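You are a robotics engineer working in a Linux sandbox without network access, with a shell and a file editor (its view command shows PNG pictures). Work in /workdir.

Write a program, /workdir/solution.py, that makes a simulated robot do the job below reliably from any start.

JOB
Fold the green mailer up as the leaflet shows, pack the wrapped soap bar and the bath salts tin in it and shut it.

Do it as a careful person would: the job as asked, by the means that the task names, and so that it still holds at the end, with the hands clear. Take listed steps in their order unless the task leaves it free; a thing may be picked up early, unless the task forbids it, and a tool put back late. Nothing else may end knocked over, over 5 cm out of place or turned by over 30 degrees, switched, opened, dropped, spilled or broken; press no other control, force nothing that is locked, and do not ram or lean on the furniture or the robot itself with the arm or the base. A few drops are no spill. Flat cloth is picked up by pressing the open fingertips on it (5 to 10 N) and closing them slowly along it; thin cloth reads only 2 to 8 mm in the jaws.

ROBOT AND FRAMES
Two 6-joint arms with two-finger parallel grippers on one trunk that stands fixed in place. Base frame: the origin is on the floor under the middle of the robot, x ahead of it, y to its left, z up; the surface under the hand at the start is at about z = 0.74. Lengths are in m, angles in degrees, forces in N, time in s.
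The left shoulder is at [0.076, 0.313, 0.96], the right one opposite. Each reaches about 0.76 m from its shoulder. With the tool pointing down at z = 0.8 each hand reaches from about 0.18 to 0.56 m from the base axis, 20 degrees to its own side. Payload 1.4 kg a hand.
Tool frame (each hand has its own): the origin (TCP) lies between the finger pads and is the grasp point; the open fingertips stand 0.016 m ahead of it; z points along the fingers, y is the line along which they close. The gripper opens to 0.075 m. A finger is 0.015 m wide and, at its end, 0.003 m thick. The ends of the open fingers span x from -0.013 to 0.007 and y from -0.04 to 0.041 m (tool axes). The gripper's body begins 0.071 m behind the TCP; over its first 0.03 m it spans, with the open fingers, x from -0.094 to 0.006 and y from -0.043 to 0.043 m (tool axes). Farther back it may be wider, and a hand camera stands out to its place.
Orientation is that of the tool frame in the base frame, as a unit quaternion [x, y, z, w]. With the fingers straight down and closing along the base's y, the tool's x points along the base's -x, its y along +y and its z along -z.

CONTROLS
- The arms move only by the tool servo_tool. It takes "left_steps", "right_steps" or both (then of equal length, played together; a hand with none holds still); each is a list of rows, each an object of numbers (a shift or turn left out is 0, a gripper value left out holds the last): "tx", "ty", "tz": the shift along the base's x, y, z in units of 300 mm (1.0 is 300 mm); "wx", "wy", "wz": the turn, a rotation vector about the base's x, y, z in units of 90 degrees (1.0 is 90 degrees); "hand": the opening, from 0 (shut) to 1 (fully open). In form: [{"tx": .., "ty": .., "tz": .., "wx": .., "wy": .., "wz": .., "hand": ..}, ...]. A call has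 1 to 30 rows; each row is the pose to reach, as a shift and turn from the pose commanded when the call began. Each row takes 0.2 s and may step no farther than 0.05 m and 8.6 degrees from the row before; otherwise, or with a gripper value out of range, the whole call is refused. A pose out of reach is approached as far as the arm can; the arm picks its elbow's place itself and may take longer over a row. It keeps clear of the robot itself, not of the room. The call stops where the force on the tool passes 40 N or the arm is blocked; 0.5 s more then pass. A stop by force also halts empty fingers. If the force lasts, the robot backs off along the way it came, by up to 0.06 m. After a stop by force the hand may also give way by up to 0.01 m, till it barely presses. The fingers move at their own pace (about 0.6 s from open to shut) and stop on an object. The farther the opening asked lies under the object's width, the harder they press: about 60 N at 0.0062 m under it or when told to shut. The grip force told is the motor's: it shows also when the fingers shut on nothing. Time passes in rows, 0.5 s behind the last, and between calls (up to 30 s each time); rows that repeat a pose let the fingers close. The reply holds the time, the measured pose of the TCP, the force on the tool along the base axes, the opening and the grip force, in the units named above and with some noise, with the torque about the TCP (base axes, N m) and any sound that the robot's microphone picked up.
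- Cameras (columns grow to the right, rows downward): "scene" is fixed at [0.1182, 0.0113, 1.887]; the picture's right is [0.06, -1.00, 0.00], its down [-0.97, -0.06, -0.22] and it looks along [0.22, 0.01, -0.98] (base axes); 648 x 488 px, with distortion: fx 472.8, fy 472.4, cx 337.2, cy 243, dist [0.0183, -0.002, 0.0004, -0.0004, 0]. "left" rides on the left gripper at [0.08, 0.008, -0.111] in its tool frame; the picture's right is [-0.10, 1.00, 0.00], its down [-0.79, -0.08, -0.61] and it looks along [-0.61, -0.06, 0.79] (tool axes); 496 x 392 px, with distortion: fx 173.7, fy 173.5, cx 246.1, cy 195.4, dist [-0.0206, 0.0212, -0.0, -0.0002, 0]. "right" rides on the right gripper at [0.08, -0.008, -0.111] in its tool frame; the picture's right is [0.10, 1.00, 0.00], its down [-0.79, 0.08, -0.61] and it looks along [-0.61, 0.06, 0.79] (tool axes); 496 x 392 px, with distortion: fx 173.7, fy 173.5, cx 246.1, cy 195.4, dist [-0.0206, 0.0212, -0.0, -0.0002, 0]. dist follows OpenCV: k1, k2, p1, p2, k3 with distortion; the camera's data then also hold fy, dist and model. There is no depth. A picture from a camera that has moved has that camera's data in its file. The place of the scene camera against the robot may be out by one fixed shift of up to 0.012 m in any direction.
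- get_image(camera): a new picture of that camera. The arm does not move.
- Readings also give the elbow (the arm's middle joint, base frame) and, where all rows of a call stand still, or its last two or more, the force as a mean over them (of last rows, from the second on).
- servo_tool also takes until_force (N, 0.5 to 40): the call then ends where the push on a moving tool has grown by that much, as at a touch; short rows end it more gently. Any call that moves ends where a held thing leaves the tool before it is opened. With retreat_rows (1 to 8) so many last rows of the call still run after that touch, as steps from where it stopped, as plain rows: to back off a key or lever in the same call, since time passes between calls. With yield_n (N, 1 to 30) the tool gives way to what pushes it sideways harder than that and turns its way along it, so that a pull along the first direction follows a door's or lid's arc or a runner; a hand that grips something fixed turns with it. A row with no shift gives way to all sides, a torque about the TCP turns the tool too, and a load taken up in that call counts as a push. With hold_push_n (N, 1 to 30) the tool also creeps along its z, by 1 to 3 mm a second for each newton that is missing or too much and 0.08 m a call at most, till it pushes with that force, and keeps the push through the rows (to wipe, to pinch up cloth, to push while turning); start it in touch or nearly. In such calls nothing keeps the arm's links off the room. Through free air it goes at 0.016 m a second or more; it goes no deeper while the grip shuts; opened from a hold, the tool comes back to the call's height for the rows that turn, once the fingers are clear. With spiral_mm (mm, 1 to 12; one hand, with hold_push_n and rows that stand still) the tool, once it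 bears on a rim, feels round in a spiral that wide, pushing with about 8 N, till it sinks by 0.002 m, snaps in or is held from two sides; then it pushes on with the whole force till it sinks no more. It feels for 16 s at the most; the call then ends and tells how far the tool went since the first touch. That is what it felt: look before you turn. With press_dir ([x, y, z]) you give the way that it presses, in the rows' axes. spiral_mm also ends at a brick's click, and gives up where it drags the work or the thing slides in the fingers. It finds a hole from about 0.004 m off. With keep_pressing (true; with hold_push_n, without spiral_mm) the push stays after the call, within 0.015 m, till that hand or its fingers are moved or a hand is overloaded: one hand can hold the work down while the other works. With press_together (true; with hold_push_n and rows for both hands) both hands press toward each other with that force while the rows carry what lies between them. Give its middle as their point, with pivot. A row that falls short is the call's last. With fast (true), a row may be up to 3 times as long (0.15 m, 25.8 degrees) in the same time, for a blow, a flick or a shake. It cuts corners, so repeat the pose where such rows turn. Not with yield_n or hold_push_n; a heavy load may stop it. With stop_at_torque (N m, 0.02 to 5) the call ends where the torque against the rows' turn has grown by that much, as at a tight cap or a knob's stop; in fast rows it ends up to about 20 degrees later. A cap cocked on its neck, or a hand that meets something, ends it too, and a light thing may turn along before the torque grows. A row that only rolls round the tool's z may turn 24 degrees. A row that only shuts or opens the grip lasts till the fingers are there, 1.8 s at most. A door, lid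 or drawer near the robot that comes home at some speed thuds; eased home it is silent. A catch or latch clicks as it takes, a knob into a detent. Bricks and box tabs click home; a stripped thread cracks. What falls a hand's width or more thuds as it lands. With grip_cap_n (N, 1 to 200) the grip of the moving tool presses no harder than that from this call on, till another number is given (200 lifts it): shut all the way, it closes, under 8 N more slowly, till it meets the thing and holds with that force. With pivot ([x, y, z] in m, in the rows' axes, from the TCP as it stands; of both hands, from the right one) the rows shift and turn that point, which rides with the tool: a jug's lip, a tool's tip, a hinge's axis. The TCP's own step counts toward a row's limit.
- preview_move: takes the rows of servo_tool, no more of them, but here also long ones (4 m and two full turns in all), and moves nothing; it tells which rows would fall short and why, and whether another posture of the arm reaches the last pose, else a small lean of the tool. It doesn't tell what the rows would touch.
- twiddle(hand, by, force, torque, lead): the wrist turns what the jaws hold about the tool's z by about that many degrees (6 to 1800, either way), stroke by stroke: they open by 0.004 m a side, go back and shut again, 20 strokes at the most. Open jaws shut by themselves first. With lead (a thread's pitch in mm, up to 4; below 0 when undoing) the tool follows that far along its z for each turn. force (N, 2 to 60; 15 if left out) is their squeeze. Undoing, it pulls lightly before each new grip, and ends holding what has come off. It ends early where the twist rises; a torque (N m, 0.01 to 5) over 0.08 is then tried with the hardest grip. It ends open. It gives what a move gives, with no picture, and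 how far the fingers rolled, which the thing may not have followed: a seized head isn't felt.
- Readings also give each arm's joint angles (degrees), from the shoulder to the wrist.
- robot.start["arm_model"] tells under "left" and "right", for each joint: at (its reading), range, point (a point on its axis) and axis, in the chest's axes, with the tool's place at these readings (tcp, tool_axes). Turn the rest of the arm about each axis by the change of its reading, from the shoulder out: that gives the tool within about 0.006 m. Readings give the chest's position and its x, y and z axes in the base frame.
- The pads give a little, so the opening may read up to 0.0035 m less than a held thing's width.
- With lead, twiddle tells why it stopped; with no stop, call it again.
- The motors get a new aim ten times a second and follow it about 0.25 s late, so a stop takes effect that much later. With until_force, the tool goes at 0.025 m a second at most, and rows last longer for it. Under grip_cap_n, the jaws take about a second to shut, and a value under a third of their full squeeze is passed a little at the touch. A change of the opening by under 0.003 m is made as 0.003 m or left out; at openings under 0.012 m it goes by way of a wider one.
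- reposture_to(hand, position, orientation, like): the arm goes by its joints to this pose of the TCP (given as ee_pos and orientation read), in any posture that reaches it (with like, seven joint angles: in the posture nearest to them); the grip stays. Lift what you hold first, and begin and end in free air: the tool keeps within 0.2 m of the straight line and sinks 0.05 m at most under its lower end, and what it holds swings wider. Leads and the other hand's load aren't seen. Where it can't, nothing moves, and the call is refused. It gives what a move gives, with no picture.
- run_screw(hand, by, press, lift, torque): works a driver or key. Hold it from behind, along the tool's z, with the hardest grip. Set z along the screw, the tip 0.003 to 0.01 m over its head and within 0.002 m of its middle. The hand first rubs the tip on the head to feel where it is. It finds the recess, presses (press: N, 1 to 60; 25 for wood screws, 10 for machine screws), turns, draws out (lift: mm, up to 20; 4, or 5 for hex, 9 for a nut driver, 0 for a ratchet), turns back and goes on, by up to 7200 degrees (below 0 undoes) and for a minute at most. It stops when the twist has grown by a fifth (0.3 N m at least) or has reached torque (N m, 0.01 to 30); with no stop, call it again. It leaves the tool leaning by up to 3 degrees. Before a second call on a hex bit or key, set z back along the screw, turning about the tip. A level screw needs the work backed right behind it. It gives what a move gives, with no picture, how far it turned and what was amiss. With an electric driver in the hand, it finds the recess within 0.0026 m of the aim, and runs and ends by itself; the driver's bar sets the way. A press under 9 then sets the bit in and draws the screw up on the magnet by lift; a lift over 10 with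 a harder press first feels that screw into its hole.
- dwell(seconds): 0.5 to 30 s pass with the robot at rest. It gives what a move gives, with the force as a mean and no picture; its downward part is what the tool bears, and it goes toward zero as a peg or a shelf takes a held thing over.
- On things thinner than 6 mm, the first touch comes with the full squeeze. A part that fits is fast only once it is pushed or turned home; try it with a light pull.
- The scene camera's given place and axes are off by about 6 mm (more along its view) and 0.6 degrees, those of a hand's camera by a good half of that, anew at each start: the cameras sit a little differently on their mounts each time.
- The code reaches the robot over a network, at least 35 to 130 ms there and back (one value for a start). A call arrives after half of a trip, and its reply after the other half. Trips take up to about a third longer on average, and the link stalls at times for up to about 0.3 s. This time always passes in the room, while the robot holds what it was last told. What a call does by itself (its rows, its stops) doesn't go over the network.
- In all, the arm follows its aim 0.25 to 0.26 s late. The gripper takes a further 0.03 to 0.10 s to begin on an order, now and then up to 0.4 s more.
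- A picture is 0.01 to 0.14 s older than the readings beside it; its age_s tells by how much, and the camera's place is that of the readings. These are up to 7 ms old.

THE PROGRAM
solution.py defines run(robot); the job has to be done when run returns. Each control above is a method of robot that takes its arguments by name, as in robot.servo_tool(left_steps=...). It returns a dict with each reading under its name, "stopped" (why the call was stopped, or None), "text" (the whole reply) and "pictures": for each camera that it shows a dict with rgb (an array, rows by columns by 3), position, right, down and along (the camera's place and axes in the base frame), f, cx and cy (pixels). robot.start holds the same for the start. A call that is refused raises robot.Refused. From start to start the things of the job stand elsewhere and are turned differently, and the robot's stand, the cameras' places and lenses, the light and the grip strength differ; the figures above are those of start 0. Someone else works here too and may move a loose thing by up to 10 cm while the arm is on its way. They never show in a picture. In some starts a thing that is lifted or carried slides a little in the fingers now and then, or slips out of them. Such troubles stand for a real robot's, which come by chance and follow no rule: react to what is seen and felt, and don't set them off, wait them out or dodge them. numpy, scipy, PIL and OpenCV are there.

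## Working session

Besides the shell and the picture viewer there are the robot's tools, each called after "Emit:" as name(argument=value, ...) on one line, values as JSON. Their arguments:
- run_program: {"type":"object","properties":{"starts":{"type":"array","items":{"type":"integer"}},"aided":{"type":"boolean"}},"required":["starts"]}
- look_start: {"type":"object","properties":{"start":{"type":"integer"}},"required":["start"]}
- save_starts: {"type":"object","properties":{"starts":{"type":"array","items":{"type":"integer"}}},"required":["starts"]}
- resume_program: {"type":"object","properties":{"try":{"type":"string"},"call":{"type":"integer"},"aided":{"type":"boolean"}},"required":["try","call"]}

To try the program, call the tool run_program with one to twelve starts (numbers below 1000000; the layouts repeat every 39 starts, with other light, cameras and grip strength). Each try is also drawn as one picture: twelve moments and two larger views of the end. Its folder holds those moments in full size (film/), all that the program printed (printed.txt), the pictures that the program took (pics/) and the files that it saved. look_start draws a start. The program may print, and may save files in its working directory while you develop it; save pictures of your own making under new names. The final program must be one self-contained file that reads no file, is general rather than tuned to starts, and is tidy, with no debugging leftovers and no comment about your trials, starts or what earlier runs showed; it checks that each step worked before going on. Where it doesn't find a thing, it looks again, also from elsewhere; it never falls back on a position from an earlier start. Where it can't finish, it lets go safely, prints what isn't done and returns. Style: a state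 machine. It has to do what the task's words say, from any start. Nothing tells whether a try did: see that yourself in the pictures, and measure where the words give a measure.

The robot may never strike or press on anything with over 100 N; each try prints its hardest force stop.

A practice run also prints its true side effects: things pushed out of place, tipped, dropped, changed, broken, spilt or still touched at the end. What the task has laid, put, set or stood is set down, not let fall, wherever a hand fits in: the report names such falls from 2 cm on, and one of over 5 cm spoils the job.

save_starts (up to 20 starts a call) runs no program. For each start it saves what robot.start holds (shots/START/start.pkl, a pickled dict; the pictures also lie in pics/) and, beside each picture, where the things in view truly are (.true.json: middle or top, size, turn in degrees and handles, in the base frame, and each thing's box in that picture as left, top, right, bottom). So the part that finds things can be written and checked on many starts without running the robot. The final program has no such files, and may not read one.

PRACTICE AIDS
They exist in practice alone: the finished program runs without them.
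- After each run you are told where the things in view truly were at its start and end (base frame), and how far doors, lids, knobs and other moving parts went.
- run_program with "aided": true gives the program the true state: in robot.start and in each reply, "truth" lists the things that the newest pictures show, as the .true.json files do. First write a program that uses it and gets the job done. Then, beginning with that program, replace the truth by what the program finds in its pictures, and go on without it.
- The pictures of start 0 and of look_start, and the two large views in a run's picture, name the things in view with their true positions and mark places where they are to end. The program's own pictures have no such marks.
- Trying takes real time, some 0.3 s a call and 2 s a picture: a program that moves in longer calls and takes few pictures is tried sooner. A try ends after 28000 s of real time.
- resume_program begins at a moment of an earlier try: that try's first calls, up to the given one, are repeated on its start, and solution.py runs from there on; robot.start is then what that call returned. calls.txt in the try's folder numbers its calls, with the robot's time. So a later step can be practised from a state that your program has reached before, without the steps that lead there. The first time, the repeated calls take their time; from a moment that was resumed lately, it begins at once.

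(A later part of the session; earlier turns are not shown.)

```bash
cd /workdir && diff -r old/src_139 src; for r in runs/135_* runs/137_* runs/140_* runs/147_*; do echo -n "$r "; grep -B2 -m1 "pressed earBL" $r/log.txt | grep -o "back=[-0-9]*([-+0-9]*)\|earBL=[-0-9]*\|earBR=[-0-9]*\|err \[[^]]*\]\|box \[[^]]*\]" | tr '\n' ' '; echo; done
```

```text
diff -r old/src_139/h_fold.py src/h_fold.py
21a22,25
>     def height(self, s):
>         """How high the fingertips are over the mailer's base."""
>         return self.rig.tip(HAND[s]).t[2] - self.box.pose.t[2]
> 
diff -r old/src_139/i_walls.py src/i_walls.py
22c22
<         start = self.on_wing(LEFT, back, steep, wing, 0.032, 75)
---
>         start = self.on_wing(LEFT, back, steep, wing, 0.032, 75).carried(Pose(self.box.way(0, -0.016)))
134c134
<         clicked = astride and self.seat_tabs(s)
---
>         clicked = astride and self.missed(s) < 0.012 and self.seat_tabs(s)
149c149
<             behind = self.on_flap(s, rest - 8, 0, 0, 5, 54, 0, off=6)
---
>             behind = self.on_flap(s, rest - 8, 0, 0, 5, 54, 0, off=6, speed=0.05)
159,160c159,160
<             if self.rig.tip(HAND[s]).t[2] > self.rig.keys[HAND[s]].pose.t[2] - 0.005:
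<                 self.go(s, self.on_flap(s, 90, 100, 45, 6, 14, force, 28, 0.6, wait=2), speed=0.04)
---
>             if self.height(s) > 0.049:
>                 self.go(s, self.on_flap(s, 90, 90, 30, 7, 14, force, 28, 0.6, wait=2), speed=0.04)
163a164,167
>         if self.height(s) > 0.049:                # the finger rests on the wall's top: ease off and slide it inward
>             self.go(s, [self.on_flap(s, 90, 95, 5, 3, 14, 2, 28, 0.6),
>                         self.on_flap(s, 90, 95, 12, 18, 10, 2, 28, 0.6, wait=1)], speed=0.04)
>             self.peek(s, 'slid in')
169,170c173,174
<         def key(angle, force, reach=-19, lean=32, off=1):
<             return self.on_flap(s, angle, 0, 0, reach, min(70, 90 - angle + lean), force, -36, off)
---
>         def key(angle, force, reach=-19, lean=32, off=1, **more):
>             return self.on_flap(s, angle, 0, 0, reach, min(66, 90 - angle + lean), force, -36, off, **more)
172,174c176,180
<         behind = key(rest - 6, 0, off=5)
<         self.go(s, [self.backed(behind, 0.06), behind])
<         self.go(s, [key(a, 1.5) for a in steps(rest, 91, 10)], speed=0.06)
---
>         behind = key(max(rest - 10, 8), 0, off=5, speed=0.04)
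>         beside = behind.carried(Pose(self.box.way(s * 0.03, 0)))
>         self.go(s, [self.backed(beside, 0.04), beside, behind])
>         self.peek(s, 'behind')
>         self.go(s, [key(a, 1.5) for a in steps(max(rest, 10), 91, 10)], speed=0.06)
runs/135_start1 err [ 1.4 -2.3 -0.1] back=93(+2) earBR=-46 earBL=-46 earBR=-44 earBL=146 
runs/135_start10 err [2.3 1.5 0.2] back=94(+1) earBR=-45 earBL=-51 earBR=-45 
runs/135_start13 err [ 1.5 -1.3 -0.3] back=92(+2) earBR=-44 earBL=-48 earBR=-44 
runs/135_start26 err [ 0.7 -1.   0.4] back=91(+1) earBR=-46 earBL=-49 earBR=-46 
runs/135_start5 err [0.4 1.8 0.3] back=90(+1) earBR=-43 earBL=-47 earBR=-44 
runs/135_start7 err [ 1.4 -0.2 -0.3] back=93(+2) earBR=-46 earBL=-51 earBR=-46 
runs/135_start8 err [ 0.7  0.1 -0.3] back=93(+2) earBR=-47 earBL=-51 earBR=-46 
runs/135_start9 err [ 3.6 -0.8 -0.4] back=93(+2) earBR=-47 earBL=-51 earBR=-46 
runs/137_start39 err [2.  1.8 0.2] back=92(+2) earBR=-46 earBL=-49 box [-54.6  33.5  26.5] err [ 6.9 -2.6  4.7] 
runs/137_start41 err [ 2.2 -0.2  0.1] back=92(+3) earBR=-44 earBL=-46 box [-57.4  37.5  22.8] err [2.7 3.2 0.3] 
runs/137_start44 err [ 1.2  0.8 -0.3] back=92(+1) earBR=-46 earBL=-48 box [-56.6  34.1  24.7] err [4.1 0.6 2.5] 
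runs/137_start50 err [ 1.4 -0.8 -0. ] back=91(+2) earBR=-47 earBL=-49 box [-53.9  35.4  25.1] err [ 0.6 -0.4  2.5] 
runs/137_start51 err [ 2.2 -0.8  0.1] back=92(+2) earBR=-46 earBL=-50 box [-56.3  33.7  25.4] err [ 4.5 -0.2  3.2] 
runs/137_start53 err [1.6 1.3 0.3] back=94(+2) earBR=-47 earBL=-49 box [-57.3  32.8  26.4] err [5.6 0.9 5.1] 
runs/137_start54 err [0.8 0.8 0.2] back=90(+1) earBR=-44 earBL=-47 box [-54.5  35.8  28.1] err [ 6.2 -2.   5.3] 
runs/137_start55 err [1.3 2.6 0.2] back=87(+2) earBR=-46 earBL=-48 box [-56.1  38.7  25.1] err [1.5 2.1 0.9] 
runs/137_start56 err [ 1.3  0.6 -0.2] back=94(+2) earBR=-44 earBL=-49 box [-56.   33.1  24.9] err [ 5.  -0.3  3.5] 
runs/137_start57 err [ 2.  -0.7  0.4] back=93(+2) earBR=-25 earBL=-49 box [-54.8  34.7  28.1] err [ 6.9 -1.7  6.5] 
runs/140_start64 err [ 4.1 -1.4 -0.2] back=94(+3) earBR=-24 earBL=-41 box [-56.8  31.7  24.4] err [2.6 0.4 3. ] 
runs/140_start66 err [3.  0.4 0.4] back=91(+1) earBR=-45 earBL=-47 box [-55.   35.1  27.1] err [ 6.7 -1.8  4.4] 
runs/147_start65 err [ 1.3 -3.1  0.2] back=92(+2) earBR=-43 earBL=-43 box [-55.9  33.1  26.5] err [ 6.8 -1.4  4.7] 
runs/147_start69 err [ 0.4 -1.6 -0.7] back=93(+1) earBR=-47 earBL=-47 box [-53.9  34.4  29.3] err [ 7.6 -3.   7.6] 
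runs/147_start70 err [ 0.5  1.  -0.1] back=92(+2) earBR=-46 earBL=-48 box [-54.1  35.4  26.7] err [ 4.9 -2.1  4.4] 
runs/147_start71 err [1.3 0.4 0.5] back=90(+1) earBR=-45 earBL=-48 box [-55.8  35.1  28.1] err [ 7.6 -1.2  5.3] 
runs/147_start72 err [ 1.  -1.   0.1] back=91(+2) earBR=-45 earBL=-47 box [-54.6  35.9  25.2] err [1.1 0.4 2.7] 
runs/147_start73 err [2.3 0.4 0.2] back=92(+2) earBR=-46 earBL=-50 box [-56.4  32.   25.5] err [ 2.7 -0.2  3.6] 
runs/147_start74 err [ 0.3  0.6 -0.1] back=91(+1) earBR=-45 earBL=-46 box [-55.4  35.9  28.4] err [ 6.9 -1.   6. ] 
runs/147_start75 err [ 2.4 -1.6 -0. ] back=91(+2) earBR=-39 earBL=-46 box [-55.   36.1  23.5] err [1.3 0.8 0.9] 
runs/147_start76 err [ 0.8  1.2 -0.1] back=92(+2) earBR=-48 earBL=-48 box [-54.9  33.8  25.3] err [ 5.2 -1.2  3.4] 
runs/147_start77 err [1.2 0.6 0.2] back=93(+2) earBR=-45 earBL=-50 box [-55.4  35.1  21.8] err [ 1.1  1.1 -0.2] 
```

```bash
cd /workdir && cat mk.py && cat exp/step.py && cat exp/all.py && ls exp | head -50 && grep -n "def peek" -A22 -r src exp/*.py | head -60; sed -n '288,300p' runs/147_start75/calls.txt | cut -c1-200; grep -n -B8 -A8 "TEXT 295" runs/147_start75/log.txt | cut -c1-260
```

```text
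#!/usr/bin/env python3
"""mk.py exp.py [state.pkl] : builds a development solution.py"""
import sys,glob,base64,zlib,os
src=''.join(open(f).read() for f in sorted(glob.glob('/workdir/src/[a-y]_*.py')))
st='None' if len(sys.argv)<3 else repr([base64.b64encode(zlib.compress(open(f,'rb').read())).decode() for f in sys.argv[2:]])
ops=open('/workdir/exp/ops.py').read() if os.path.exists('/workdir/exp/ops.py') else ''
open('/workdir/solution.py','w').write(src+open('/workdir/exp/dev.py').read()+f'\nSTATE={st}\n'+ops+open(sys.argv[1]).read())
compile(open('/workdir/solution.py').read(),'solution.py','exec')
PEEK=True
def main(job):
    m=machine_of(job); first=m.stages[0][0]; n=len(m.stages)
    choose=m.choose
    def ch():
        st=choose()
        return st if m.stages and m.stages[0][0] is first and m.tries[first]<1+getattr(job,'progress')[3] else None
    m.choose=ch; m.survey=ch
    m.run()
def main(job):
    machine_of(job).run()
all.py
cam.py
dev.py
e1.py
e10.py
e11.py
e12.py
e13.py
e14.py
e15.py
e16.py
e17.py
e18.py
e19.py
e2.py
e20.py
e21.py
e22.py
e23.py
e24.py
e25.py
e26.py
e27.py
e28.py
e29.py
e3.py
e30.py
e31.py
e32.py
e33.py
e34.py
e35.py
e36.py
e37.py
e38.py
e39.py
e4.py
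e40.py
e41.py
e42.py
e43.py
e44.py
e45.py
e46.py
e47.py
e48.py
e49.py
e5.py
e50.py
e51.py
src/l_plan.py:85:    def peek(self, *_):
src/l_plan.py-86-        pass
src/l_plan.py-87-
src/l_plan.py-88-    def slack(self, *_):
src/l_plan.py-89-        return AMPLE
src/l_plan.py-90-
src/l_plan.py-91-    def gripping(self, *_):
src/l_plan.py-92-        return True
src/l_plan.py-93-
src/l_plan.py-94-    def seat_tabs(self, s):
src/l_plan.py-95-        super().seat_tabs(s)
src/l_plan.py-96-        return True
src/l_plan.py-97-
src/l_plan.py-98-    def pack(self, thing):
src/l_plan.py-99-        self.unpin()
src/l_plan.py-100-        self.go(thing.side, self.packing_keys(thing))
src/l_plan.py-101-
src/l_plan.py-102-
288 606.5 s servo_tool
289 609.0 s servo_tool
290 609.9 s servo_tool
291 611.3 s servo_tool
292 611.3 s get_image
293 611.4 s get_image
294 611.5 s get_image
295 617.3 s servo_tool
296 618.2 s servo_tool
297 619.2 s servo_tool
298 620.8 s servo_tool
299 622.2 s servo_tool
300 624.2 s servo_tool
119-STEP lift the right flap 1
120-SAVED call 270 t=560.4 
121-[275] SEE 0.93 2.6s at [0.387 0.014] -85.6 off [2.1 0.1 0. ] err [ 1.6 -0.8  0.2] tilt 0 front=88 back=74 lid=-36 earFR=89(-2) earBR=87(+2) earFL=86(-3) earBL=88(-1) wingL=17(+1)
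122-   [278] tipped right tip [ 0.3632 -0.1661  0.7584] box [177.7 -37.3  17.4] err [-0.2 -2.  -2.8] [-0.   0.6 -0.1] F [-2.5, -6.4, 16.0] w 0.0581
123-[287] SEE 0.94 7.2s at [0.384 0.014] -85.5 off [-2.7  0.3  0.1] err [-0.1 -1.5  0.2] tilt 0 front=89 back=74 lid=-36(-2) topR*=1(+1) innerR*=14(-1) earFR=90(-1) earBR=86(+1) earFL=87(-2) earBL=88(-1) wingL=17(+1)
124-STEP roll the right wall in 1
125-SAVED call 287 t=594.6 
126-[294] SEE 0.92 3.0s at [0.385 0.013] -85.3 off [ 0.9 -1.5  0.2] err [ 0.8 -2.   0.4] tilt 0 front=88(-2) back=74(+2) lid=-36 topR=1(+2) innerR=16(+1) earFR=93(+2) earBR=86(+1) earFL=83(-6) earBL=90(+1) wingL=17
127:   TEXT 295 the right forearm leant on something, up to 15 N
128:   TEXT 295 stopped in row 11 (right hand): the arm was blocked; the commanded pose is now the measured one
129-TROUBLE a move was stopped: stopped in row 11 (right hand): the arm was blocked; the commanded pose is now the measured one
130-[314] SEE 0.93 11.9s at [0.385 0.012] -85.5 off [ 0.2 -0.3 -0.2] err [-0.  -2.3  0.2] tilt 0 front=90 back=74 lid=-36(-2) outerR*=-0(-0) topR*=-0(+0) innerR*=16(+1) earFR=94(+3) earBR=87(+2) earFL=85(-4) earBL=89(-0) wingL=17(+1)
131-STEP roll the right wall in 2
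132-SAVED call 314 t=644.3 
133-[321] SEE 0.91 3.3s at [0.385 0.012] -85.0 off [ 0.2 -0.1  0.5] err [ 0.1 -2.4  0.6] tilt 0 front=89(-2) back=74(+2) lid=-36 outerR=-1(-2) topR=2(+2) innerR=18(+3) earFR=95(+4) earBR=86(+1) earFL=83(-6) earBL=91(+2) wingL=17
134-   [325] touch up right tip [ 0.4496 -0.0613  0.7682] box [79.  57.5 27.2] err [-6.5 -1.5 -3.5] [-0.2  2.1  0.1] F [-4.9, -0.3, 2.3] w 0.0
135-   [325] PIN left tip [0.3219 0.0633 0.7801] box [-56.4 -58.7  39.1] err [-4.1  3.4 -2.9] [ 1.   0.6 -0.6] F [0.0, 1.1, 9.8] w 0.0016
136-[329] SEE 0.91 3.8s at [0.383 0.012] -86.2 off [-2.2 -0.3 -1.2] err [ 0.9 -1.7  0.5] tilt 0 front=88(-2) back=93(+2) lid=-36 outerR=-0(-1) topR=0(+1) innerR=17(+2) earFR=94(+3) earBR=85 earFL=82(-7) earBL=91(+2) wingL=17(+1)
```

```bash
cd /workdir && grep -l "leant" runs/13[0-9]_*/log.txt runs/14[0-9]_*/log.txt; grep -h "leant" runs/13[0-9]_*/log.txt runs/14[0-9]_*/log.txt | cut -c1-200; cat exp/dev.py | head -120; ls runs/139_start58
```

```text
runs/137_start56/log.txt
runs/147_start75/log.txt
   TEXT 292 the right forearm leant on something, up to 13 N
   TEXT 340 the right forearm leant on something, up to 5 N
   TEXT 341 the right forearm leant on something, up to 5 N
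   TEXT 295 the right forearm leant on something, up to 15 N
import pickle, builtins, base64, time, zlib
np.set_printoptions(precision=4, suppress=True, linewidth=220)
def note(*a):
    if isinstance(__import__('sys')._getframe(1).f_locals.get('self'),Rehearsal): return
    with open('log.txt','a') as f: builtins.print(*a,file=f)
TNAME={'front wall':'front','back wall':'back','lid':'lid','tuck flap':'tuck'}
for _s,_n in (('right','R'),('left','L')):
    for _a,_b in (('outer wall','outer'),('wall top','top'),('inner wall','inner'),('front ear','earF'),('back ear','earB'),('lid wing','wing')): TNAME[f'{_s} {_a}']=_b+_n
class Spy:
    """dev: counts calls, keeps the truth"""
    def __init__(s,robot,start=None,n=0): s.r=robot; s.start=start or robot.start; s.n=n; s.truth={}; s.fresh={}; s.Refused=robot.Refused
    def __getattr__(s,k):
        if k.startswith('__') or k=='r': raise AttributeError(k)
        def f(**kw):
            out=getattr(s.r,k)(**kw); s.n+=1
            if k=='servo_tool':
                s.fresh={}
                for l in out['text'].split('\n'):
                    if not l.startswith(('clock','left_','right_','chest','left joints','right joints','stops so far')): note('   TEXT',s.n,l)
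            for t in out.get('truth',[]) if k=='get_image' else []:
                n=t['name'].replace('green mailer ',''); n=TNAME.get(n,n); s.truth[n]=t; s.fresh[n]=t; s.__dict__.setdefault('all',{})[n]=t
            return out
        return f
    def __getstate__(s): return {k:v for k,v in s.__dict__.items() if k not in('r','Refused')}
    def __setstate__(s,d): s.__dict__.update(d)
def tstr(T):
    m=T.get('green mailer'); s=f"M {m['centre']} yaw {m['yaw']} tilt {m['tilt']} " if m else ''
    return s+' '.join(f"{k}={T[k]['now']:.0f}" for k in NAMES if k in T and abs(T[k]['now'])>=0.5)
def tell(job,tag='',cams=('scene',)):
    vs=[job.rig.look(c) for c in cams]; note(f'[{job.rig.robot.n}]',tag,tstr(job.rig.robot.fresh)); return vs
def rep(job,name,tag=''):
    if isinstance(job,Rehearsal): return
    rig=job.rig; e=rig.tip(name).minus(rig.keys[name].pose)
    loc=job.box.pose.inverse()(rig.tip(name).t)*1000 if job.box is not None else ''
    note(f'   [{rig.robot.n}]',tag,name,'tip',np.round(rig.tip(name).t,4),'box',np.round(loc,1),'err',np.round(e[:3]*1000,1),np.round(np.degrees(e[3:]),1),'F',rig.reply[name+'_ft_force'],'w',rig.width(name))
def true_box(job):
    T=job.rig.robot.truth; m=T['green mailer']
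    return Mailer.lying(*m['centre'][:2],m['yaw'],{k:T[k]['now'] for k in NAMES[1:] if k in T})
def _enc(o):
    if type(o).__name__ in ('Pose','Arm','Rig','Key','Mailer','Job','Spy','Table','Thing'):
        return {'__cls__':type(o).__name__,'d':{k:_enc(v) for k,v in (o.__getstate__() if isinstance(o,Spy) else o.__dict__).items() if k not in('start','views')}}
    if isinstance(o,dict): return {k:_enc(v) for k,v in o.items() if k not in('pictures',)}
    if isinstance(o,(list,tuple)): return type(o)(_enc(v) for v in o)
    return o
def _dec(o):
    if isinstance(o,dict) and '__cls__' in o:
        c=globals()[o['__cls__']]; x=c.__new__(c); x.__dict__.update({k:_dec(v) for k,v in o['d'].items()})
        if c.__name__=='Key' and not hasattr(x,'load'): x.load=np.r_[x.push,0,0,0]
        return x
    if isinstance(o,dict): return {k:_dec(v) for k,v in o.items()}
    if isinstance(o,(list,tuple)): return type(o)(_dec(v) for v in o)
    return o
def save(job,tag='',machine=None):
    if machine: job.progress=(len(machine.stages),machine.stages[0][0].purpose,[st.purpose for st in machine.stages[0]].count(machine.stages[0][0].purpose),machine.tries[machine.stages[0][0]])
    n=job.rig.robot.n; pickle.dump(_enc(job),open(f'state_{n}.pkl','wb')); note(f'SAVED call {n} t={job.rig.reply["clock"]}',tag)
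def begin(robot):
    if STATE is None: return Job(Spy(robot))
    job=min((_dec(pickle.loads(zlib.decompress(base64.b64decode(S)))) for S in STATE),key=lambda j:abs(j.rig.reply['clock']-robot.start['clock'])+1000*np.abs(np.subtract(j.rig.reply['left_ee_pos'],robot.start['left_ee_pos'])).sum()); job.__dict__.setdefault('loose',set()); job.__dict__.setdefault('lost',set()); job.rig.__dict__.setdefault('astray',set()); job.rig.robot.r=robot; job.rig.robot.Refused=robot.Refused; return job
_look=Rig.look
def vdump(v,job):
    d=dict(name=v.name,png=cv2.imencode('.png',v.rgb[...,::-1])[1].tobytes(),t=v.pose.t,R=v.pose.R,f=v.f,c=v.c,k=v.k,gains=job.rig.gains.get(v.name,1.0))
    return d
def machine_of(job):
    m=Machine(job)
    if hasattr(job,'progress'):
        if len(job.progress)==3: a=job.progress[0]; m.stages=m.stages[len(m.stages)-a:]; job.pinned=job.pinned and (job.pinned[0],job.pinned[1],job.raised(job.rig.here(HAND[job.pinned[0]]),0.09))
        else:
            a,p,c,t=job.progress; m.stages=m.stages[len(m.stages)-a:]; I=[i for i,st in enumerate(m.stages[0]) if st.purpose==p]
            if I: m.stages[0]=m.stages[0][I[-c]:]; m.tries[m.stages[0][0]]=t
        m.placed=m.cleared=True; m.survey=m.choose
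    return m
def run(robot):
    job=begin(robot)
    try: main(job)
    except Exception:
        import traceback; note(traceback.format_exc())
    save(job,'end')
def true_pose(job):
    T=job.rig.robot.truth; m=T['green mailer']; F=job.rig.robot.fresh
    yaw=m['yaw']
    ax=[(F[k]['pivot'],mm(*p,0)) for k,p in (('outerL',(-90.8,0)),('outerR',(90.8,0))) if k in F]
    if len(ax)==2: yaw=(yaw+yaw+wrap(heading(np.subtract(ax[1][0],ax[0][0]))-yaw))/2
    return Mailer.lying(*m['centre'][:2],yaw).pose
def sync(job,tag='',cams=('scene',)):
    """dev: the box from the truth"""
    vs=tell(job,tag,cams); T=job.rig.robot.truth
    if not hasattr(job,'shift'): job.shift=job.box.pose@true_pose(job).inverse()
    job.box=Mailer(job.shift@true_pose(job),{k:T[k]['now'] for k in NAMES[1:] if k in T}); return vs
calls.txt
film
film.png
pics
printed.txt
solution.py
```

```bash
cd /workdir && cat src/c_arm.py src/d_rig.py && cat src/l_plan.py
```

```text
# ---------------------------------------------------------------- the arms

JOINTS = [0, 1, 3, 4, 5, 6]                       # the joints that exist, of the seven that are read
STIFFNESS = vec(80, 80, 80, 10, 10, 10)           # N m per radian
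PLAY = np.radians([0.15, 0.04, 0.0, 0.05, 0.15, 0.13])
TIP = Pose(mm(0, 0, 16))                          # the end of the fingers, from the TCP
OPENING = 0.075
BODY_FRONT, BODY_TOP = 0.172, 0.852               # the robot's own platform, which the hands keep clear of
HAND_BALLS = np.array([mm(0, 2, 0, 6), mm(0, -2, 0, 6), mm(-10, 16, -55, 8), mm(-10, -16, -55, 8), mm(80, 0, -127, 24),
                       mm(-10, 40, -90, 8), mm(-10, -40, -90, 8), mm(-90, 40, -90, 8), mm(-90, -40, -90, 8),
                       mm(-44, 0, -150, 38), mm(-44, 0, -250, 38)])
FINGERS = np.array([mm(x, side * np.interp(z, (0, 20, 40, 55), (2.5, 8, 15, 24)), -z)       # their skin, when shut
                    for z in range(0, 56, 2) for side in (-1, 1)
                    for x in np.linspace(np.interp(z, (0, 20, 40, 55), (-7, -26, -47, -72)), 6, 12)])


def hand_balls(tip, grip):
    """The middles and radii of balls that outline a hand with its fingertips at this pose."""
    middles = HAND_BALLS[:, :3].copy()
    middles[:4, 1] += np.sign(middles[:4, 1]) * (grip or 0) / 2
    return tip(middles), HAND_BALLS[:, 3]


class Arm:
    """One arm's kinematics, and the difference between where it is read to be and where it is."""

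    def __init__(self, name, start):
        model, chest = start['arm_model'][name], np.array(start['chest position'])
        self.name = name
        self.side = 1 if name == 'left' else -1
        self.at = np.radians(model['at'])[JOINTS]
        self.range = np.radians(model['range'])[JOINTS]
        self.points = np.array(model['point'])[JOINTS] + chest
        self.axes = np.array([unit(a) for a in np.array(model['axis'])[JOINTS]])
        self.cross = [skew(a) for a in self.axes]
        self.cross2 = [K @ K for K in self.cross]
        self.tcp = Pose(np.array(model['tcp']) + chest,
                        Rotation.from_matrix(np.transpose(model['tool_axes'])).as_matrix())
        self.ordered = self.reading(start)
        self.q = self.solve(self.ordered, self.at)[0]
        self.told_mount = self.ordered.inverse() @ View(start['pictures'][name], name).told
        self.lag = np.zeros(6)
        self.errors = np.zeros(16)                # joint zeros, camera mount, sag
        self.tip_in_camera = self.told_mount.inverse() @ TIP
        self.rest = self.solve(Pose((0.33, self.side * 0.18, 0.86), DOWN), self.q)[0]

    def reading(self, reply):
        return Pose(reply[self.name + '_ee_pos'], Rotation.from_quat(reply[self.name + '_orientation']).as_matrix())

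    def chain(self, q):
        """The TCP's pose, and each joint's point and axis."""
        R, t, points, axes = np.eye(3), np.zeros(3), np.zeros((6, 3)), np.zeros((6, 3))
        sines, cosines = np.sin(q - self.at), np.cos(q - self.at)
        for i in range(6):
            points[i], axes[i] = R @ self.points[i] + t, R @ self.axes[i]
            R = R @ (np.eye(3) + sines[i] * self.cross[i] + (1 - cosines[i]) * self.cross2[i])
            t = points[i] - R @ self.points[i]
        return Pose(t, R) @ self.tcp, points, axes

    def solve(self, goal, q):
        """Joint angles near q that put the TCP at the goal, and by how far they miss it."""
        q = q.copy()
        for _ in range(25):
            pose, points, axes = self.chain(q)
            miss = np.r_[goal.t - pose.t, 0.2 * cv2.Rodrigues(goal.R @ pose.R.T)[0].ravel()]
            if np.linalg.norm(miss) < 2e-5:
                break
            J = np.vstack([np.cross(axes, pose.t - points).T, 0.2 * axes.T])
            step = np.linalg.solve(J.T @ J + 1e-6 * np.eye(6), J.T @ miss)
            q += step * min(1, 0.3 / np.abs(step).max())
            q = np.clip(q, self.range[:, 0] - 0.5, self.range[:, 1] + 0.5)
            q[2] = max(q[2], 0.0)
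        return q, np.linalg.norm(miss)

    def weight(self, q):
        """The share of a full load that gravity puts on each joint."""
        pose, points, axes = self.chain(q)
        centres = np.array([(points[1] + points[2]) / 2, (points[2] + points[3]) / 2, points[4], pose(mm(-45, 0, -100))])
        masses = vec(1.5, 1.0, 0.7, 0.6)
        torque = [axes[j] @ np.cross(masses[k:] @ (centres[k:] - points[j]), -9.8 * UP)
                  for j, k in enumerate((0, 0, 1, 2, 3, 3))]
        return np.array(torque) / vec(1, 6, 4, 1, 1, 1)

    def slack(self, q, errors):
        """True joint angles less those that are read."""
        return errors[:6] + self.weight(q) * np.r_[0, np.radians([0.15, 0.8, 0.4, 0.8]) + errors[12:], 0]

    def mount(self, errors):
        return self.told_mount.nudged(errors[6:12])

    def camera_pose(self, q, lag, errors=None):
        errors = self.errors if errors is None else errors
        return self.chain(q + self.slack(q, errors) - PLAY * lag)[0] @ self.mount(errors)

    def tip_pose(self, q=None):
        """Where the fingertips truly are."""
        return self.camera_pose(self.q if q is None else q, self.lag) @ self.tip_in_camera

    def angles_for(self, tip, q):
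        """The readings at which the fingertips truly stand at this pose, or None if it is out of reach."""
        goal = tip @ (self.mount(self.errors) @ self.tip_in_camera).inverse()
        true, miss = self.solve(goal, q + self.errors[:6])
        return true - self.slack(true, self.errors) if miss < 1e-3 else None

    def room(self, q, grip, load):
        """What is left, with and without the order for this load: degrees to the joints' ends or mm to the platform."""
        if q is None:
            return -90.0
        rooms = []
        for angles in (q, q + self.give(q, load)) if load.any() else (q,):
            middles, radii = hand_balls(self.chain(angles)[0] @ TIP, grip)
            rooms += [np.degrees(np.minimum(angles - self.range[:, 0], self.range[:, 1] - angles).min()),
                      (np.degrees(angles[2]) - 10) / 2.5,                # a straight elbow pushes badly
                      1000 * (np.maximum(middles[:, 0] - BODY_FRONT, middles[:, 2] - BODY_TOP) - radii).min()]
        return min(rooms)

    def order_for(self, q, lag):
        """The order that leaves the joints at q, when each comes there in the sense of lag."""
        load = self.weight(q)
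        friction = vec(0.30, 0.27, 0.0, 0.48, 0.58, 0.58) + vec(0, 0.58, 0.63, 0.25, 0.9, 0) * np.abs(load)
        droop = vec(0, 0.06, 0.04, 0.3, 1.1, 0) * load
        return q + np.radians(friction * lag - droop)

    def give(self, q, load):
        """The joint orders beyond the arm's place that make the fingertips push with this force and torque."""
        pose, points, axes = self.chain(q)
        return (np.cross(axes, pose(TIP.t) - points) @ load[:3] + axes @ load[3:]) / STIFFNESS


# ---------------------------------------------------------------- moving

class Key:
    """A pose of the fingertips on a path, with the opening (m), the push (N) and the torque (N m) to have there."""

    def __init__(self, t, R, grip=None, push=(0, 0, 0), wait=0, speed=None, torque=(0, 0, 0)):
        self.pose, self.load = Pose(t, R), np.array([*push, *torque], float)
        self.grip, self.push, self.wait, self.speed = grip, self.load[:3], wait, speed

    def carried(self, by):
        """This key, shifted and turned by a pose."""
        return Key(by(self.pose.t), by.R @ self.pose.R, self.grip, by.R @ self.push, self.wait, self.speed, by.R @ self.load[3:])


class Rig:
    """Both arms, moved by the true place of their fingertips, and the cameras."""

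    def __init__(self, robot):
        self.robot = robot
        self.reply = robot.start
        self.arms = {name: Arm(name, robot.start) for name in SIDES}
        self.keys = {name: self.here(name) for name in SIDES}
        self.scene_pose = View(robot.start['pictures']['scene'], 'scene').told
        self.gains = {}
        self.clicks = 0
        self.astray = set()

    def tip(self, name):
        return self.arms[name].tip_pose()

    def here(self, name):
        pose = self.tip(name)
        return Key(pose.t, pose.R)

    def width(self, name):
        return self.reply[name + '_width']

    def look(self, name):
        reply = self.robot.get_image(camera=name)
        self.clicks += reply['text'].lower().count('click')
        view = View(reply['pictures'][name], name, self.gains.get(name, 1.0))
        if name == 'scene':
            view.pose = self.scene_pose
        else:
            arm = self.arms[name]
            view.q, view.lag = arm.solve(view.told @ arm.told_mount.inverse(), arm.q)[0], arm.lag.copy()
            view.pose = arm.camera_pose(view.q, view.lag)
        return view

    def rows(self, paths, speed):
        """The paths cut into rows of 0.2 s: for each hand a list of (pose, grip, load)."""
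        rows = {name: [] for name in paths}
        last = {name: self.keys[name] for name in paths}
        for i in range(max(len(path) for path in paths.values())):
            keys = {name: path[min(i, len(path) - 1)] for name, path in paths.items()}
            steps = {name: keys[name].pose.minus(last[name].pose) for name in paths}
            pace = 0.2 * min(key.speed or speed for key in keys.values())
            count = max(max(np.linalg.norm(s[:3]) / pace, np.linalg.norm(s[3:]) / min(0.12, 8 * pace))
                        for s in steps.values())
            count, wait = max(1, int(np.ceil(count))), max(key.wait for key in keys.values())
            for name, key in keys.items():
                for k in [*range(1, count + 1), *[count] * wait]:
                    share = k / count
                    rows[name].append((last[name].pose.nudged(steps[name] * share), key.grip,
                                       last[name].load + (key.load - last[name].load) * share))
            last = keys
        return rows

    def orders(self, name, rows):
        """TCP orders for these rows, with the joints' friction and the push allowed for."""
        arm = self.arms[name]
        q, lag, orders = arm.q, arm.lag.copy(), []
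        for pose, grip, load in rows:
            new = arm.angles_for(pose, q)
            if arm.room(new, grip, load) < 0.5:
                raise Trouble(f'the {name} hand cannot reach {np.round(pose.t, 3)}')
            moving = np.abs(new - q) > 3e-4
            lag = np.where(moving, np.sign(new - q), lag)
            q = np.where(moving, new, q)
            orders.append((arm.chain(arm.order_for(new, lag) + arm.give(new, load))[0], grip))
        arm.lag = lag
        return orders

    def move(self, speed=0.15, settle=1, squeeze=None, **paths):
        """Takes the hands through their keys together; squeeze (N) caps their grip from now on."""
        paths = {name: path if isinstance(path, list) else [path] for name, path in paths.items()}
        rows = self.rows(paths, speed)
        orders = {name: self.orders(name, r + r[-1:] * settle) for name, r in rows.items()}
        for name, path in paths.items():
            self.keys[name] = path[-1]
        self.send(orders, {'grip_cap_n': squeeze} if squeeze else {})

    def trim(self, name, ways=np.eye(3), tolerance=0.0015, most=0.012):
        """Orders the hand beyond its last key, along these directions, till the fingertips have got there."""
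        key, extra = self.keys[name], np.zeros(3)
        for _ in range(3):
            miss = (ways @ (key.pose.t - self.tip(name).t)) @ ways
            if np.linalg.norm(miss) < tolerance:
                break
            extra += 0.8 * miss
            extra *= min(1, most / np.linalg.norm(extra))
            self.move(**{name: Key(key.pose.t + extra, key.pose.R, push=key.push)})

    def wait(self, seconds):
        self.ask('dwell', seconds=seconds)

    def send(self, orders, options):
        """Plays the orders in calls of 30 rows at most, and in rows that are short enough."""
        while next(iter(orders.values())):
            last = {name: self.arms[name].ordered for name in orders}
            split = {name: [] for name in orders}
            for row in zip(*orders.values()):
                steps = [pose.minus(last[name]) for name, (pose, _) in zip(orders, row)]
                count = int(max(max(np.linalg.norm(s[:3]) / 0.048, np.linalg.norm(s[3:]) / 0.145) for s in steps)) + 1
                for name, step, (pose, grip) in zip(orders, steps, row):
                    split[name] += [(last[name].nudged(step * k / count), grip) for k in range(1, count + 1)]
                    last[name] = pose
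            played = self.play({name: rows[:30] for name, rows in split.items()}, options)
            orders = {name: rows[played:] for name, rows in split.items()}

    def play(self, orders, options):
        """Makes one call, and gives the number of rows that it got through."""
        call, standing = dict(options), {name: [(self.arms[name].ordered, None)] * 2 for name in SIDES if name not in orders}
        for name, rows in orders.items():
            arm, steps = self.arms[name], []
            for pose, grip in rows:
                step = pose.minus(arm.ordered) / np.repeat([0.3, np.pi / 2], 3)
                steps.append(dict(zip(('tx', 'ty', 'tz', 'wx', 'wy', 'wz'), map(float, step))))
                if grip is not None:
                    steps[-1]['hand'] = float(np.clip(grip / OPENING, 0, 1))
            call[name + '_steps'] = steps
        self.ask('servo_tool', **call)
        for name, rows in orders.items():
            self.arms[name].ordered = rows[-1][0]
        stop, short = self.reply['stopped'], re.search(r'out of reach[^:]*: rows? (\d+)', self.reply['text'])
        if not (stop or short):
            return len(steps)
        self.astray = set(SIDES)
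        for name, arm in self.arms.items():
            if stop or name in orders:
                arm.ordered = arm.reading(self.reply) if stop else orders[name][int(short[1]) - 1][0]
        cause = re.search(r'row (\d+) \((\w+) hand\): (.*)', stop or '')
        if cause and not short and (cause[2] in standing or 'held thing left' in cause[3]):
            for name in SIDES:                    # grips are checked apart, and a hand that only holds may take a jolt
                self.realign(name)
            if standing:
                self.send(standing, {})
            return max(1, int(cause[1]) - 1)
        self.keys = {name: self.here(name) for name in SIDES}
        raise Trouble(f"a move was stopped: {stop or 'out of reach'}")

    def realign(self, name):
        """Makes the hand's standing order certain again after a move that was cut short."""
        goal = self.arms[name].ordered
        with contextlib.suppress(Trouble):
            if name in self.astray:
                self.ask('reposture_to', hand=name, position=goal.t.tolist(), like=self.reply[name + '_joint angles'],
                         orientation=Rotation.from_matrix(goal.R).as_quat().tolist())
                self.astray.remove(name)

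    def ask(self, control, **arguments):
        try:
            self.reply = reply = getattr(self.robot, control)(**arguments)
        except self.robot.Refused as refusal:
            raise Trouble(f'a move was refused: {refusal}') from None
        self.clicks += reply['text'].lower().count('click')
        for arm in self.arms.values():
            arm.q = arm.solve(arm.reading(reply), np.radians(reply[arm.name + '_joint angles'])[JOINTS])[0]



    # ------------------------------------------------------------ room to work

    def slack(self, s, *keys):
        """The least room that these keys leave to a hand.

        It is counted in degrees to the joints' ends, and in steps of 3 mm to the table's edge and to what stands
        at the back.
        """
        arm, rooms = self.rig.arms[HAND[s]], []
        for key in keys:
            edge = key.pose.t[0] - abs(key.pose.R[0, 1]) * (key.grip or 0) / 2 - self.table.near if key.push[2] < -2 else 1.0
            rooms += [min(self.table.clearance(*hand_balls(key.pose, key.grip)), edge) / 0.003,
                      arm.room(arm.angles_for(key.pose, arm.rest), key.grip, key.load)]
        return min(rooms)

    def rehearse(self, steps):
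        """Gives the slack that these steps would have, as a function of the mailer's pose and of the least that matters."""
        actor, back = Rehearsal(self), self.box.pose.inverse()
        points = [self.box.rim()[0][::3]]
        for step in steps:
            step.act(actor)
            actor.box = actor.box.folded(**{name: angle for name, (angle, _) in step.outcome.items()})
            points.append(actor.box.rim()[0][::3])
        points = back(np.vstack(points))
        keys = [(s, key.carried(back)) for s in HAND for key in actor.rig.noted[HAND[s]]]

        def slack(pose, enough=-90.0):
            least = 90.0
            for i, (s, key) in enumerate(keys):
                least = min(least, self.slack(s, key.carried(pose)))
                if least < enough:
                    keys.insert(0, keys.pop(i))           # the likeliest to rule out the next pose too
                    return least
            return min(least, self.table.clearance(pose(points)) / 0.003)
        return slack

    def place_for(self, steps):
        """A pose of the mailer that leaves room for these steps and is near the usual one; and the slack there."""
        slack, best, merit = self.rehearse(steps), (None, -90.0), -10.0
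        for pose in PLACES:
            enough = max(merit + 40 * gap(pose, HOME), 2.0)
            if enough >= AMPLE:
                break
            if pose.t[0] > self.table.near + 0.05 and (room := slack(pose, enough)) > enough:
                best, merit = (pose, room), min(room, AMPLE) - 40 * gap(pose, HOME)
        return best


class StandIn:
    """Takes the rig's place in a rehearsal: notes the keys and moves nothing."""

    def __init__(self, rig):
        self.keys, self.clicks, self.noted = dict(rig.keys), 0, {name: [] for name in SIDES}

    def move(self, speed=None, settle=None, squeeze=None, **paths):
        for name, path in paths.items():
            path = path if isinstance(path, list) else [path]
            for key in path:
                if not any(gap(key.pose, other.pose) < 0.008 and key.push[2] > other.push[2] - 2
                           for other in self.noted[name][-3:]):
                    self.noted[name].append(key)
            self.keys[name] = path[-1]

    def tip(self, name):
        return self.keys[name].pose

    def trim(self, *_, **__):
        pass

    def wait(self, _):
        pass


class Rehearsal(Job):
    """Goes through steps in thought, each with the result that is expected of it."""

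    def __init__(self, job):
        self.rig, self.box, self.things, self.pinned = StandIn(job.rig), job.box, job.things, None
        self.loose, self.attempt = set(), 0

    def see(self, *_):
        pass

    def peek(self, *_):
        pass

    def slack(self, *_):
        return AMPLE

    def gripping(self, *_):
        return True

    def seat_tabs(self, s):
        super().seat_tabs(s)
        return True

    def pack(self, thing):
        self.unpin()
        self.go(thing.side, self.packing_keys(thing))
```

```bash
cd /workdir && grep -n -B6 -A6 "leant" runs/137_start56/log.txt | cut -c1-240; ls runs/147_start75/film runs/147_start75/pics | head -40; ls runs/147_start75/state*; ls tmp | head -150 | tr '\n' ' '; sed -n 120,200p exp/dev.py; cat src/f_table.py | head -70
```

```text
117-   [275] pressed earFL 156 left tip [0.333  0.0983 0.762 ] box [-59.9 -39.4  21. ] err [-8.7 -4.2  1.1] [-0.8  1.7 -0.2] F [-3.9, 1.0, 1.3] w 0.0
118-   [275] PIN right tip [ 0.3299 -0.0184  0.7803] box [ 55.7 -55.3  39.3] err [ 0.1 -2.5 -2.7] [-0.8 -0.7  0.3] F [0.2, 0.7, 8.3] w 0.0016
119-[283] SEE 0.93 6.3s at [0.379 0.043] -83.6 off [ 0.1 -0.5  0. ] err [0.7 1.4 0.2] tilt 0 front=90(-0) back=87(+2) lid=-37 earFR=-11(+1) earBR=-45(+0) earFL*=87(-2) earBL=82(-1) wingL=15(-1)
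120-STEP fold the right ears in 1
121-SAVED call 283 t=588.9 
122-[291] SEE 0.92 2.5s at [0.38  0.045] -83.6 off [1.6 2.6 0.1] err [ 1.3  3.9 -0.4] tilt 0 front=89(-2) back=86(+2) lid=-36 earFR=-10(+2) earBR=-43 earFL=85(-4) earBL=85(+2) wingL=17(+1)
123:   TEXT 292 the right forearm leant on something, up to 13 N
124-   [294] pressed earBR 156 right tip [ 0.4249 -0.0067  0.7679] box [56.5 38.4 26.9] err [ 4.5 -0.4  2.2] [ 0.6 -0.6 -0.5] F [3.2, 0.3, -2.7] w 0.0
125-   [294] PIN left tip [0.3155 0.0903 0.7807] box [-52.1 -59.4  39.7] err [-2.6  2.2 -2.3] [0.6 0.6 0.1] F [0.8, -0.7, 8.4] w 0.0016
126-[302] SEE 0.91 9.9s at [0.38  0.045] -83.6 off [-0.4 -0.5 -0. ] err [ 0.9  2.4 -0.8] tilt 0 front=89(-1) back=73(+3) lid=-37 earFR=-10(+1) earBR*=80(-3) earFL=86(-3) earBL=83(+1) wingL=17(+1)
127-STEP fold the right ears in 1
128-SAVED call 302 t=641.0 
129-   [307] pressed earFR 156 right tip [ 0.3488 -0.0187  0.7615] box [ 59.4 -38.1  20.5] err [-8.7  3.   0.1] [0.2 1.8 0.5] F [-3.8, -1.1, 1.7] w 0.0
--
134-[320] SEE 0.97 2.3s at [0.38  0.044] -83.6 off [-0.3 -0.8  0. ] err [ 1.9  1.8 -0.7] tilt 0 front=88 back=73 lid=-37 earFR=86(-4) earBR=82(-1) earFL=87(-2) earBL=82(-0) wingL=17(+1)
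135-   [323] tipped right tip [ 0.3632 -0.1379  0.7585] box [178.9 -37.   17.5] err [ 0.4 -3.2 -2.8] [-0.2  0.3  0.3] F [-3.3, -7.6, 16.2] w 0.0587
136-[332] SEE 0.94 12.0s at [0.377 0.046] -83.2 off [-3.   1.6  0.4] err [-0.   1.4 -0.4] tilt 0 front=88 back=74 lid=-37(-3) topR*=-1(-0) innerR*=16(+1) earFR=87(-3) earBR=81(-2) earFL=87(-2) earBL=82(-1) wingL=16(-0)
137-STEP roll the right wall in 1
138-SAVED call 332 t=719.7 
139-[339] SEE 0.93 3.7s at [0.377 0.046] -83.4 off [-0.3  0.1 -0.2] err [ 1.6  2.6 -0.5] tilt 0 front=89(-2) back=74(+3) lid=-38 topR=-0(+0) innerR=17(+2) earFR=85(-5) earBR=80(-2) earFL=86(-3) earBL=84(+1) wingL=17(+1)
140:   TEXT 340 the right forearm leant on something, up to 5 N
141-   [340] touch up right tip [ 0.4442 -0.0282  0.7632] box [81.1 58.6 22.2] err [-0.4 -3.2 -8.4] [-1.  -0.1 -0.5] F [7.3, -1.6, -4.3] w 0.0
142-   [340] PIN left tip [0.3113 0.0937 0.7808] box [-55.1 -59.4  39.8] err [-4.7  2.9 -2.2] [ 0.7  0.8 -0.3] F [0.2, -1.1, 10.6] w 0.0016
143:   TEXT 341 the right forearm leant on something, up to 5 N
144-[344] SEE 0.91 3.9s at [0.375 0.045] -84.2 off [-1.5 -0.6 -0.8] err [ 1.1  2.  -0.5] tilt 0 front=89(-2) back=92(+2) lid=-38 topR=-1(-0) innerR=17(+2) earFR=85(-6) earBR=80(-2) earFL=85(-4) earBL=84(+1) wingL=17
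145-   [346] outer up right tip [ 0.3744 -0.0517  0.802 ] box [ 96.3 -10.4  61. ] err [-4.4  0.3 -1.2] [1.1 0.9 0.5] F [-0.8, -1.9, -2.1] w 0.0277
146-   [346] PIN left tip [0.3117 0.0943 0.7808] box [-55.3 -58.1  39.8] err [-4.2  3.5 -2.2] [ 0.9  0.6 -0.2] F [0.3, -1.8, 8.9] w 0.0016
147-   [347] arc right tip [ 0.3717 -0.0549  0.7833] box [ 99.2 -13.4  42.3] err [ -5.8  -3.8 -12.5] [-0.6  1.6 -0.1] F [-3.8, 3.7, 6.0] w 0.0284
148-   [347] PIN left tip [0.3117 0.0943 0.7808] box [-55.3 -58.1  39.8] err [-4.2  3.5 -2.2] [ 0.9  0.6 -0.2] F [0.8, -1.9, 9.1] w 0.0016
149-   [349] rolled right tip [ 0.3779 -0.0337  0.7542] box [78.7 -5.1 13.2] err [2.7 1.6 1.2] [ 0.5 -0.5 -0.3] F [-4.4, -2.4, 1.4] w 0.0279
runs/147_start75/film:
00_0s.png
01_72s.png
02_158s.png
03_264s.png
04_422s.png
05_512s.png
06_680s.png
07_825s.png
08_930s.png
09_995s.png
10_1048s.png
11_1146s.png

runs/147_start75/pics:
000_left.json
000_left.png
000_right.json
000_right.png
000_scene.json
000_scene.png
002_scene.json
002_scene.png
003_left.json
003_left.png
004_right.json
004_right.png
006_left.json
006_left.png
008_left.json
008_left.png
011_left.json
011_left.png
013_left.json
013_left.png
015_left.json
015_left.png
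018_left.json
018_left.png
020_left.json
runs/147_start75/state_103.pkl
runs/147_start75/state_119.pkl
runs/147_start75/state_135.pkl
runs/147_start75/state_172.pkl
runs/147_start75/state_190.pkl
runs/147_start75/state_206.pkl
runs/147_start75/state_224.pkl
runs/147_start75/state_237.pkl
runs/147_start75/state_257.pkl
runs/147_start75/state_270.pkl
runs/147_start75/state_287.pkl
runs/147_start75/state_314.pkl
runs/147_start75/state_344.pkl
runs/147_start75/state_361.pkl
runs/147_start75/state_37.pkl
runs/147_start75/state_383.pkl
runs/147_start75/state_395.pkl
runs/147_start75/state_406.pkl
runs/147_start75/state_420.pkl
runs/147_start75/state_439.pkl
runs/147_start75/state_465.pkl
runs/147_start75/state_481.pkl
runs/147_start75/state_496.pkl
runs/147_start75/state_510.pkl
runs/147_start75/state_530.pkl
runs/147_start75/state_87.pkl
a.txt a1.py a2.py b.txt base.py bd.py bk.py bw.py cal.pkl cal.py cal2.py crop.py d0.txt d1.txt d5.txt d8.txt dry.py drym.py e.py e1.py e139.py e139b.py e144.py e145.py e2.py e3.py e4.py e5.py ed.py ed1.py ed122.py empty.py fr.py fr2.py geo.py gp.py inside.png inside.py it1.py k1.txt k2.txt ld.py leaf.png left.png m.png m1.png mont.py mp.py mp2.py mp3.py mp4.py o0 o1 o1.txt o2.py o2.txt o3.py ortho.py p.png p1.py p10.py p11.py p12.py p2.py p3.py p4.py p5.py p6.py p7.py p8.py p9.py pf.py plan.py prof.py q.py q1.py q2.py r1.py r2.py reg2.py region.py right.png rk.py s1.py s2.py seem.py sheet0.png sheet1.png sheet2.png sheet3.png sheet4.png slk.py st.py sub.py t1.py t139.py t142.py t2.py th.py tips.py tk.py tk2.py top.py top0.png top1.png tr.py upto.py # ---------------------------------------------------------------- seeing the table and the things on it

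class Grid:
    """Level cells at one height; rows run along x and columns along y."""

    def __init__(self, centre, half, cell, z=TABLE):
        self.cell = cell
        self.xs, self.ys = (c + cell * np.arange(-round(h / cell), round(h / cell) + 1) for c, h in zip(centre, half))
        X, Y = np.meshgrid(self.xs, self.ys, indexing='ij')
        self.points = np.stack([X, Y, np.full_like(X, z)], -1)

    def cover(self, polygons):
        """1 in the cells under these polygons, else 0."""
        mask = np.zeros(self.points.shape[:2], np.float32)
        for polygon in polygons:
            cells = (polygon[:, :2] - self.points[0, 0, :2])[:, ::-1] / self.cell
            cv2.fillPoly(mask, [np.round(cells * 16).astype(np.int32)], 1, shift=4)
        return mask


def whole_table(z=TABLE):
    return Grid((0.5, 0), (0.4, 0.68), 0.005, z)


def grown(mask, cells):
    return cv2.dilate(mask.astype(np.float32), np.ones((2 * cells + 1,) * 2))


def balance(views, blank):
    """Finds each camera's colour gains from the table round the blank, and applies them to these views."""
    grid = whole_table()
    under = grid.cover(blank.outlines())
    ring, gains = grown(under, 12) > grown(under, 3), {}
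    for name in {view.name for view in views}:
        seen = np.vstack([view.colours(grid.points)[ring] for view in views if view.name == name])
        seen = seen[seen[:, 1] > 0.7 * np.percentile(seen[seen[:, 1] > 0, 1], 70)]
        gains[name] = TABLE_COLOUR / np.median(seen, axis=0)
    for view in views:
        view.balance(gains[view.name])
    return gains


class Table:
    """For each y, the stretch of x over which the table top is free: from its near edge to what stands at the back."""

    def __init__(self, views, blank, things):
        grid = whole_table()
        colours = np.array([view.colours(grid.points) for view in views])
        lit = colours[..., 1] > 65
        like = lit & (np.abs(greenness(colours) - greenness(TABLE_COLOUR)) < 0.011)
        share = cv2.blur(like.sum(0) / np.maximum(lit.sum(0), 1), (3, 3))
        loose = grown(grid.cover([thing.outline() for thing in things]), 5)
        under = grown(grid.cover(blank.outlines()), 2)
        free = (share > 0.45) | (loose > 0)
        middle = np.searchsorted(grid.xs, np.clip(blank.pose.t[0], 0.33, 0.42))
        blocked = cv2.morphologyEx((~free & (under == 0)).astype(np.uint8), cv2.MORPH_OPEN, np.ones((4, 4))) > 0
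        blocked[0] = blocked[-1] = True
        self.ys = grid.ys
        self.far = minimum_filter1d(median_filter(grid.xs[middle + blocked[middle:].argmax(0)], 7), 5)
        edges = grid.xs[middle - blocked[middle::-1].argmax(0)]
        self.near = np.percentile(edges[np.abs(grid.ys) < 0.4], 60)

    def clearance(self, points, radii=0.0):
        """How far balls about these points keep from what stands at the back, which leans away as it rises."""
        sideways = np.linspace(-0.06, 0.06, 13)
        far = np.interp(points[:, 1:2] + sideways, self.ys, self.far) + 0.4 * np.maximum(points[:, 2:] - TABLE, 0)
        return (np.hypot(np.maximum(far - points[:, :1], 0), sideways).min(1) - radii).min()


class Thing:
```

View /workdir/runs/147_start75/pics/292_scene.png

```text
The path /workdir/runs/147_start75/pics/292_scene.png does not exist. Please provide a valid path.
```

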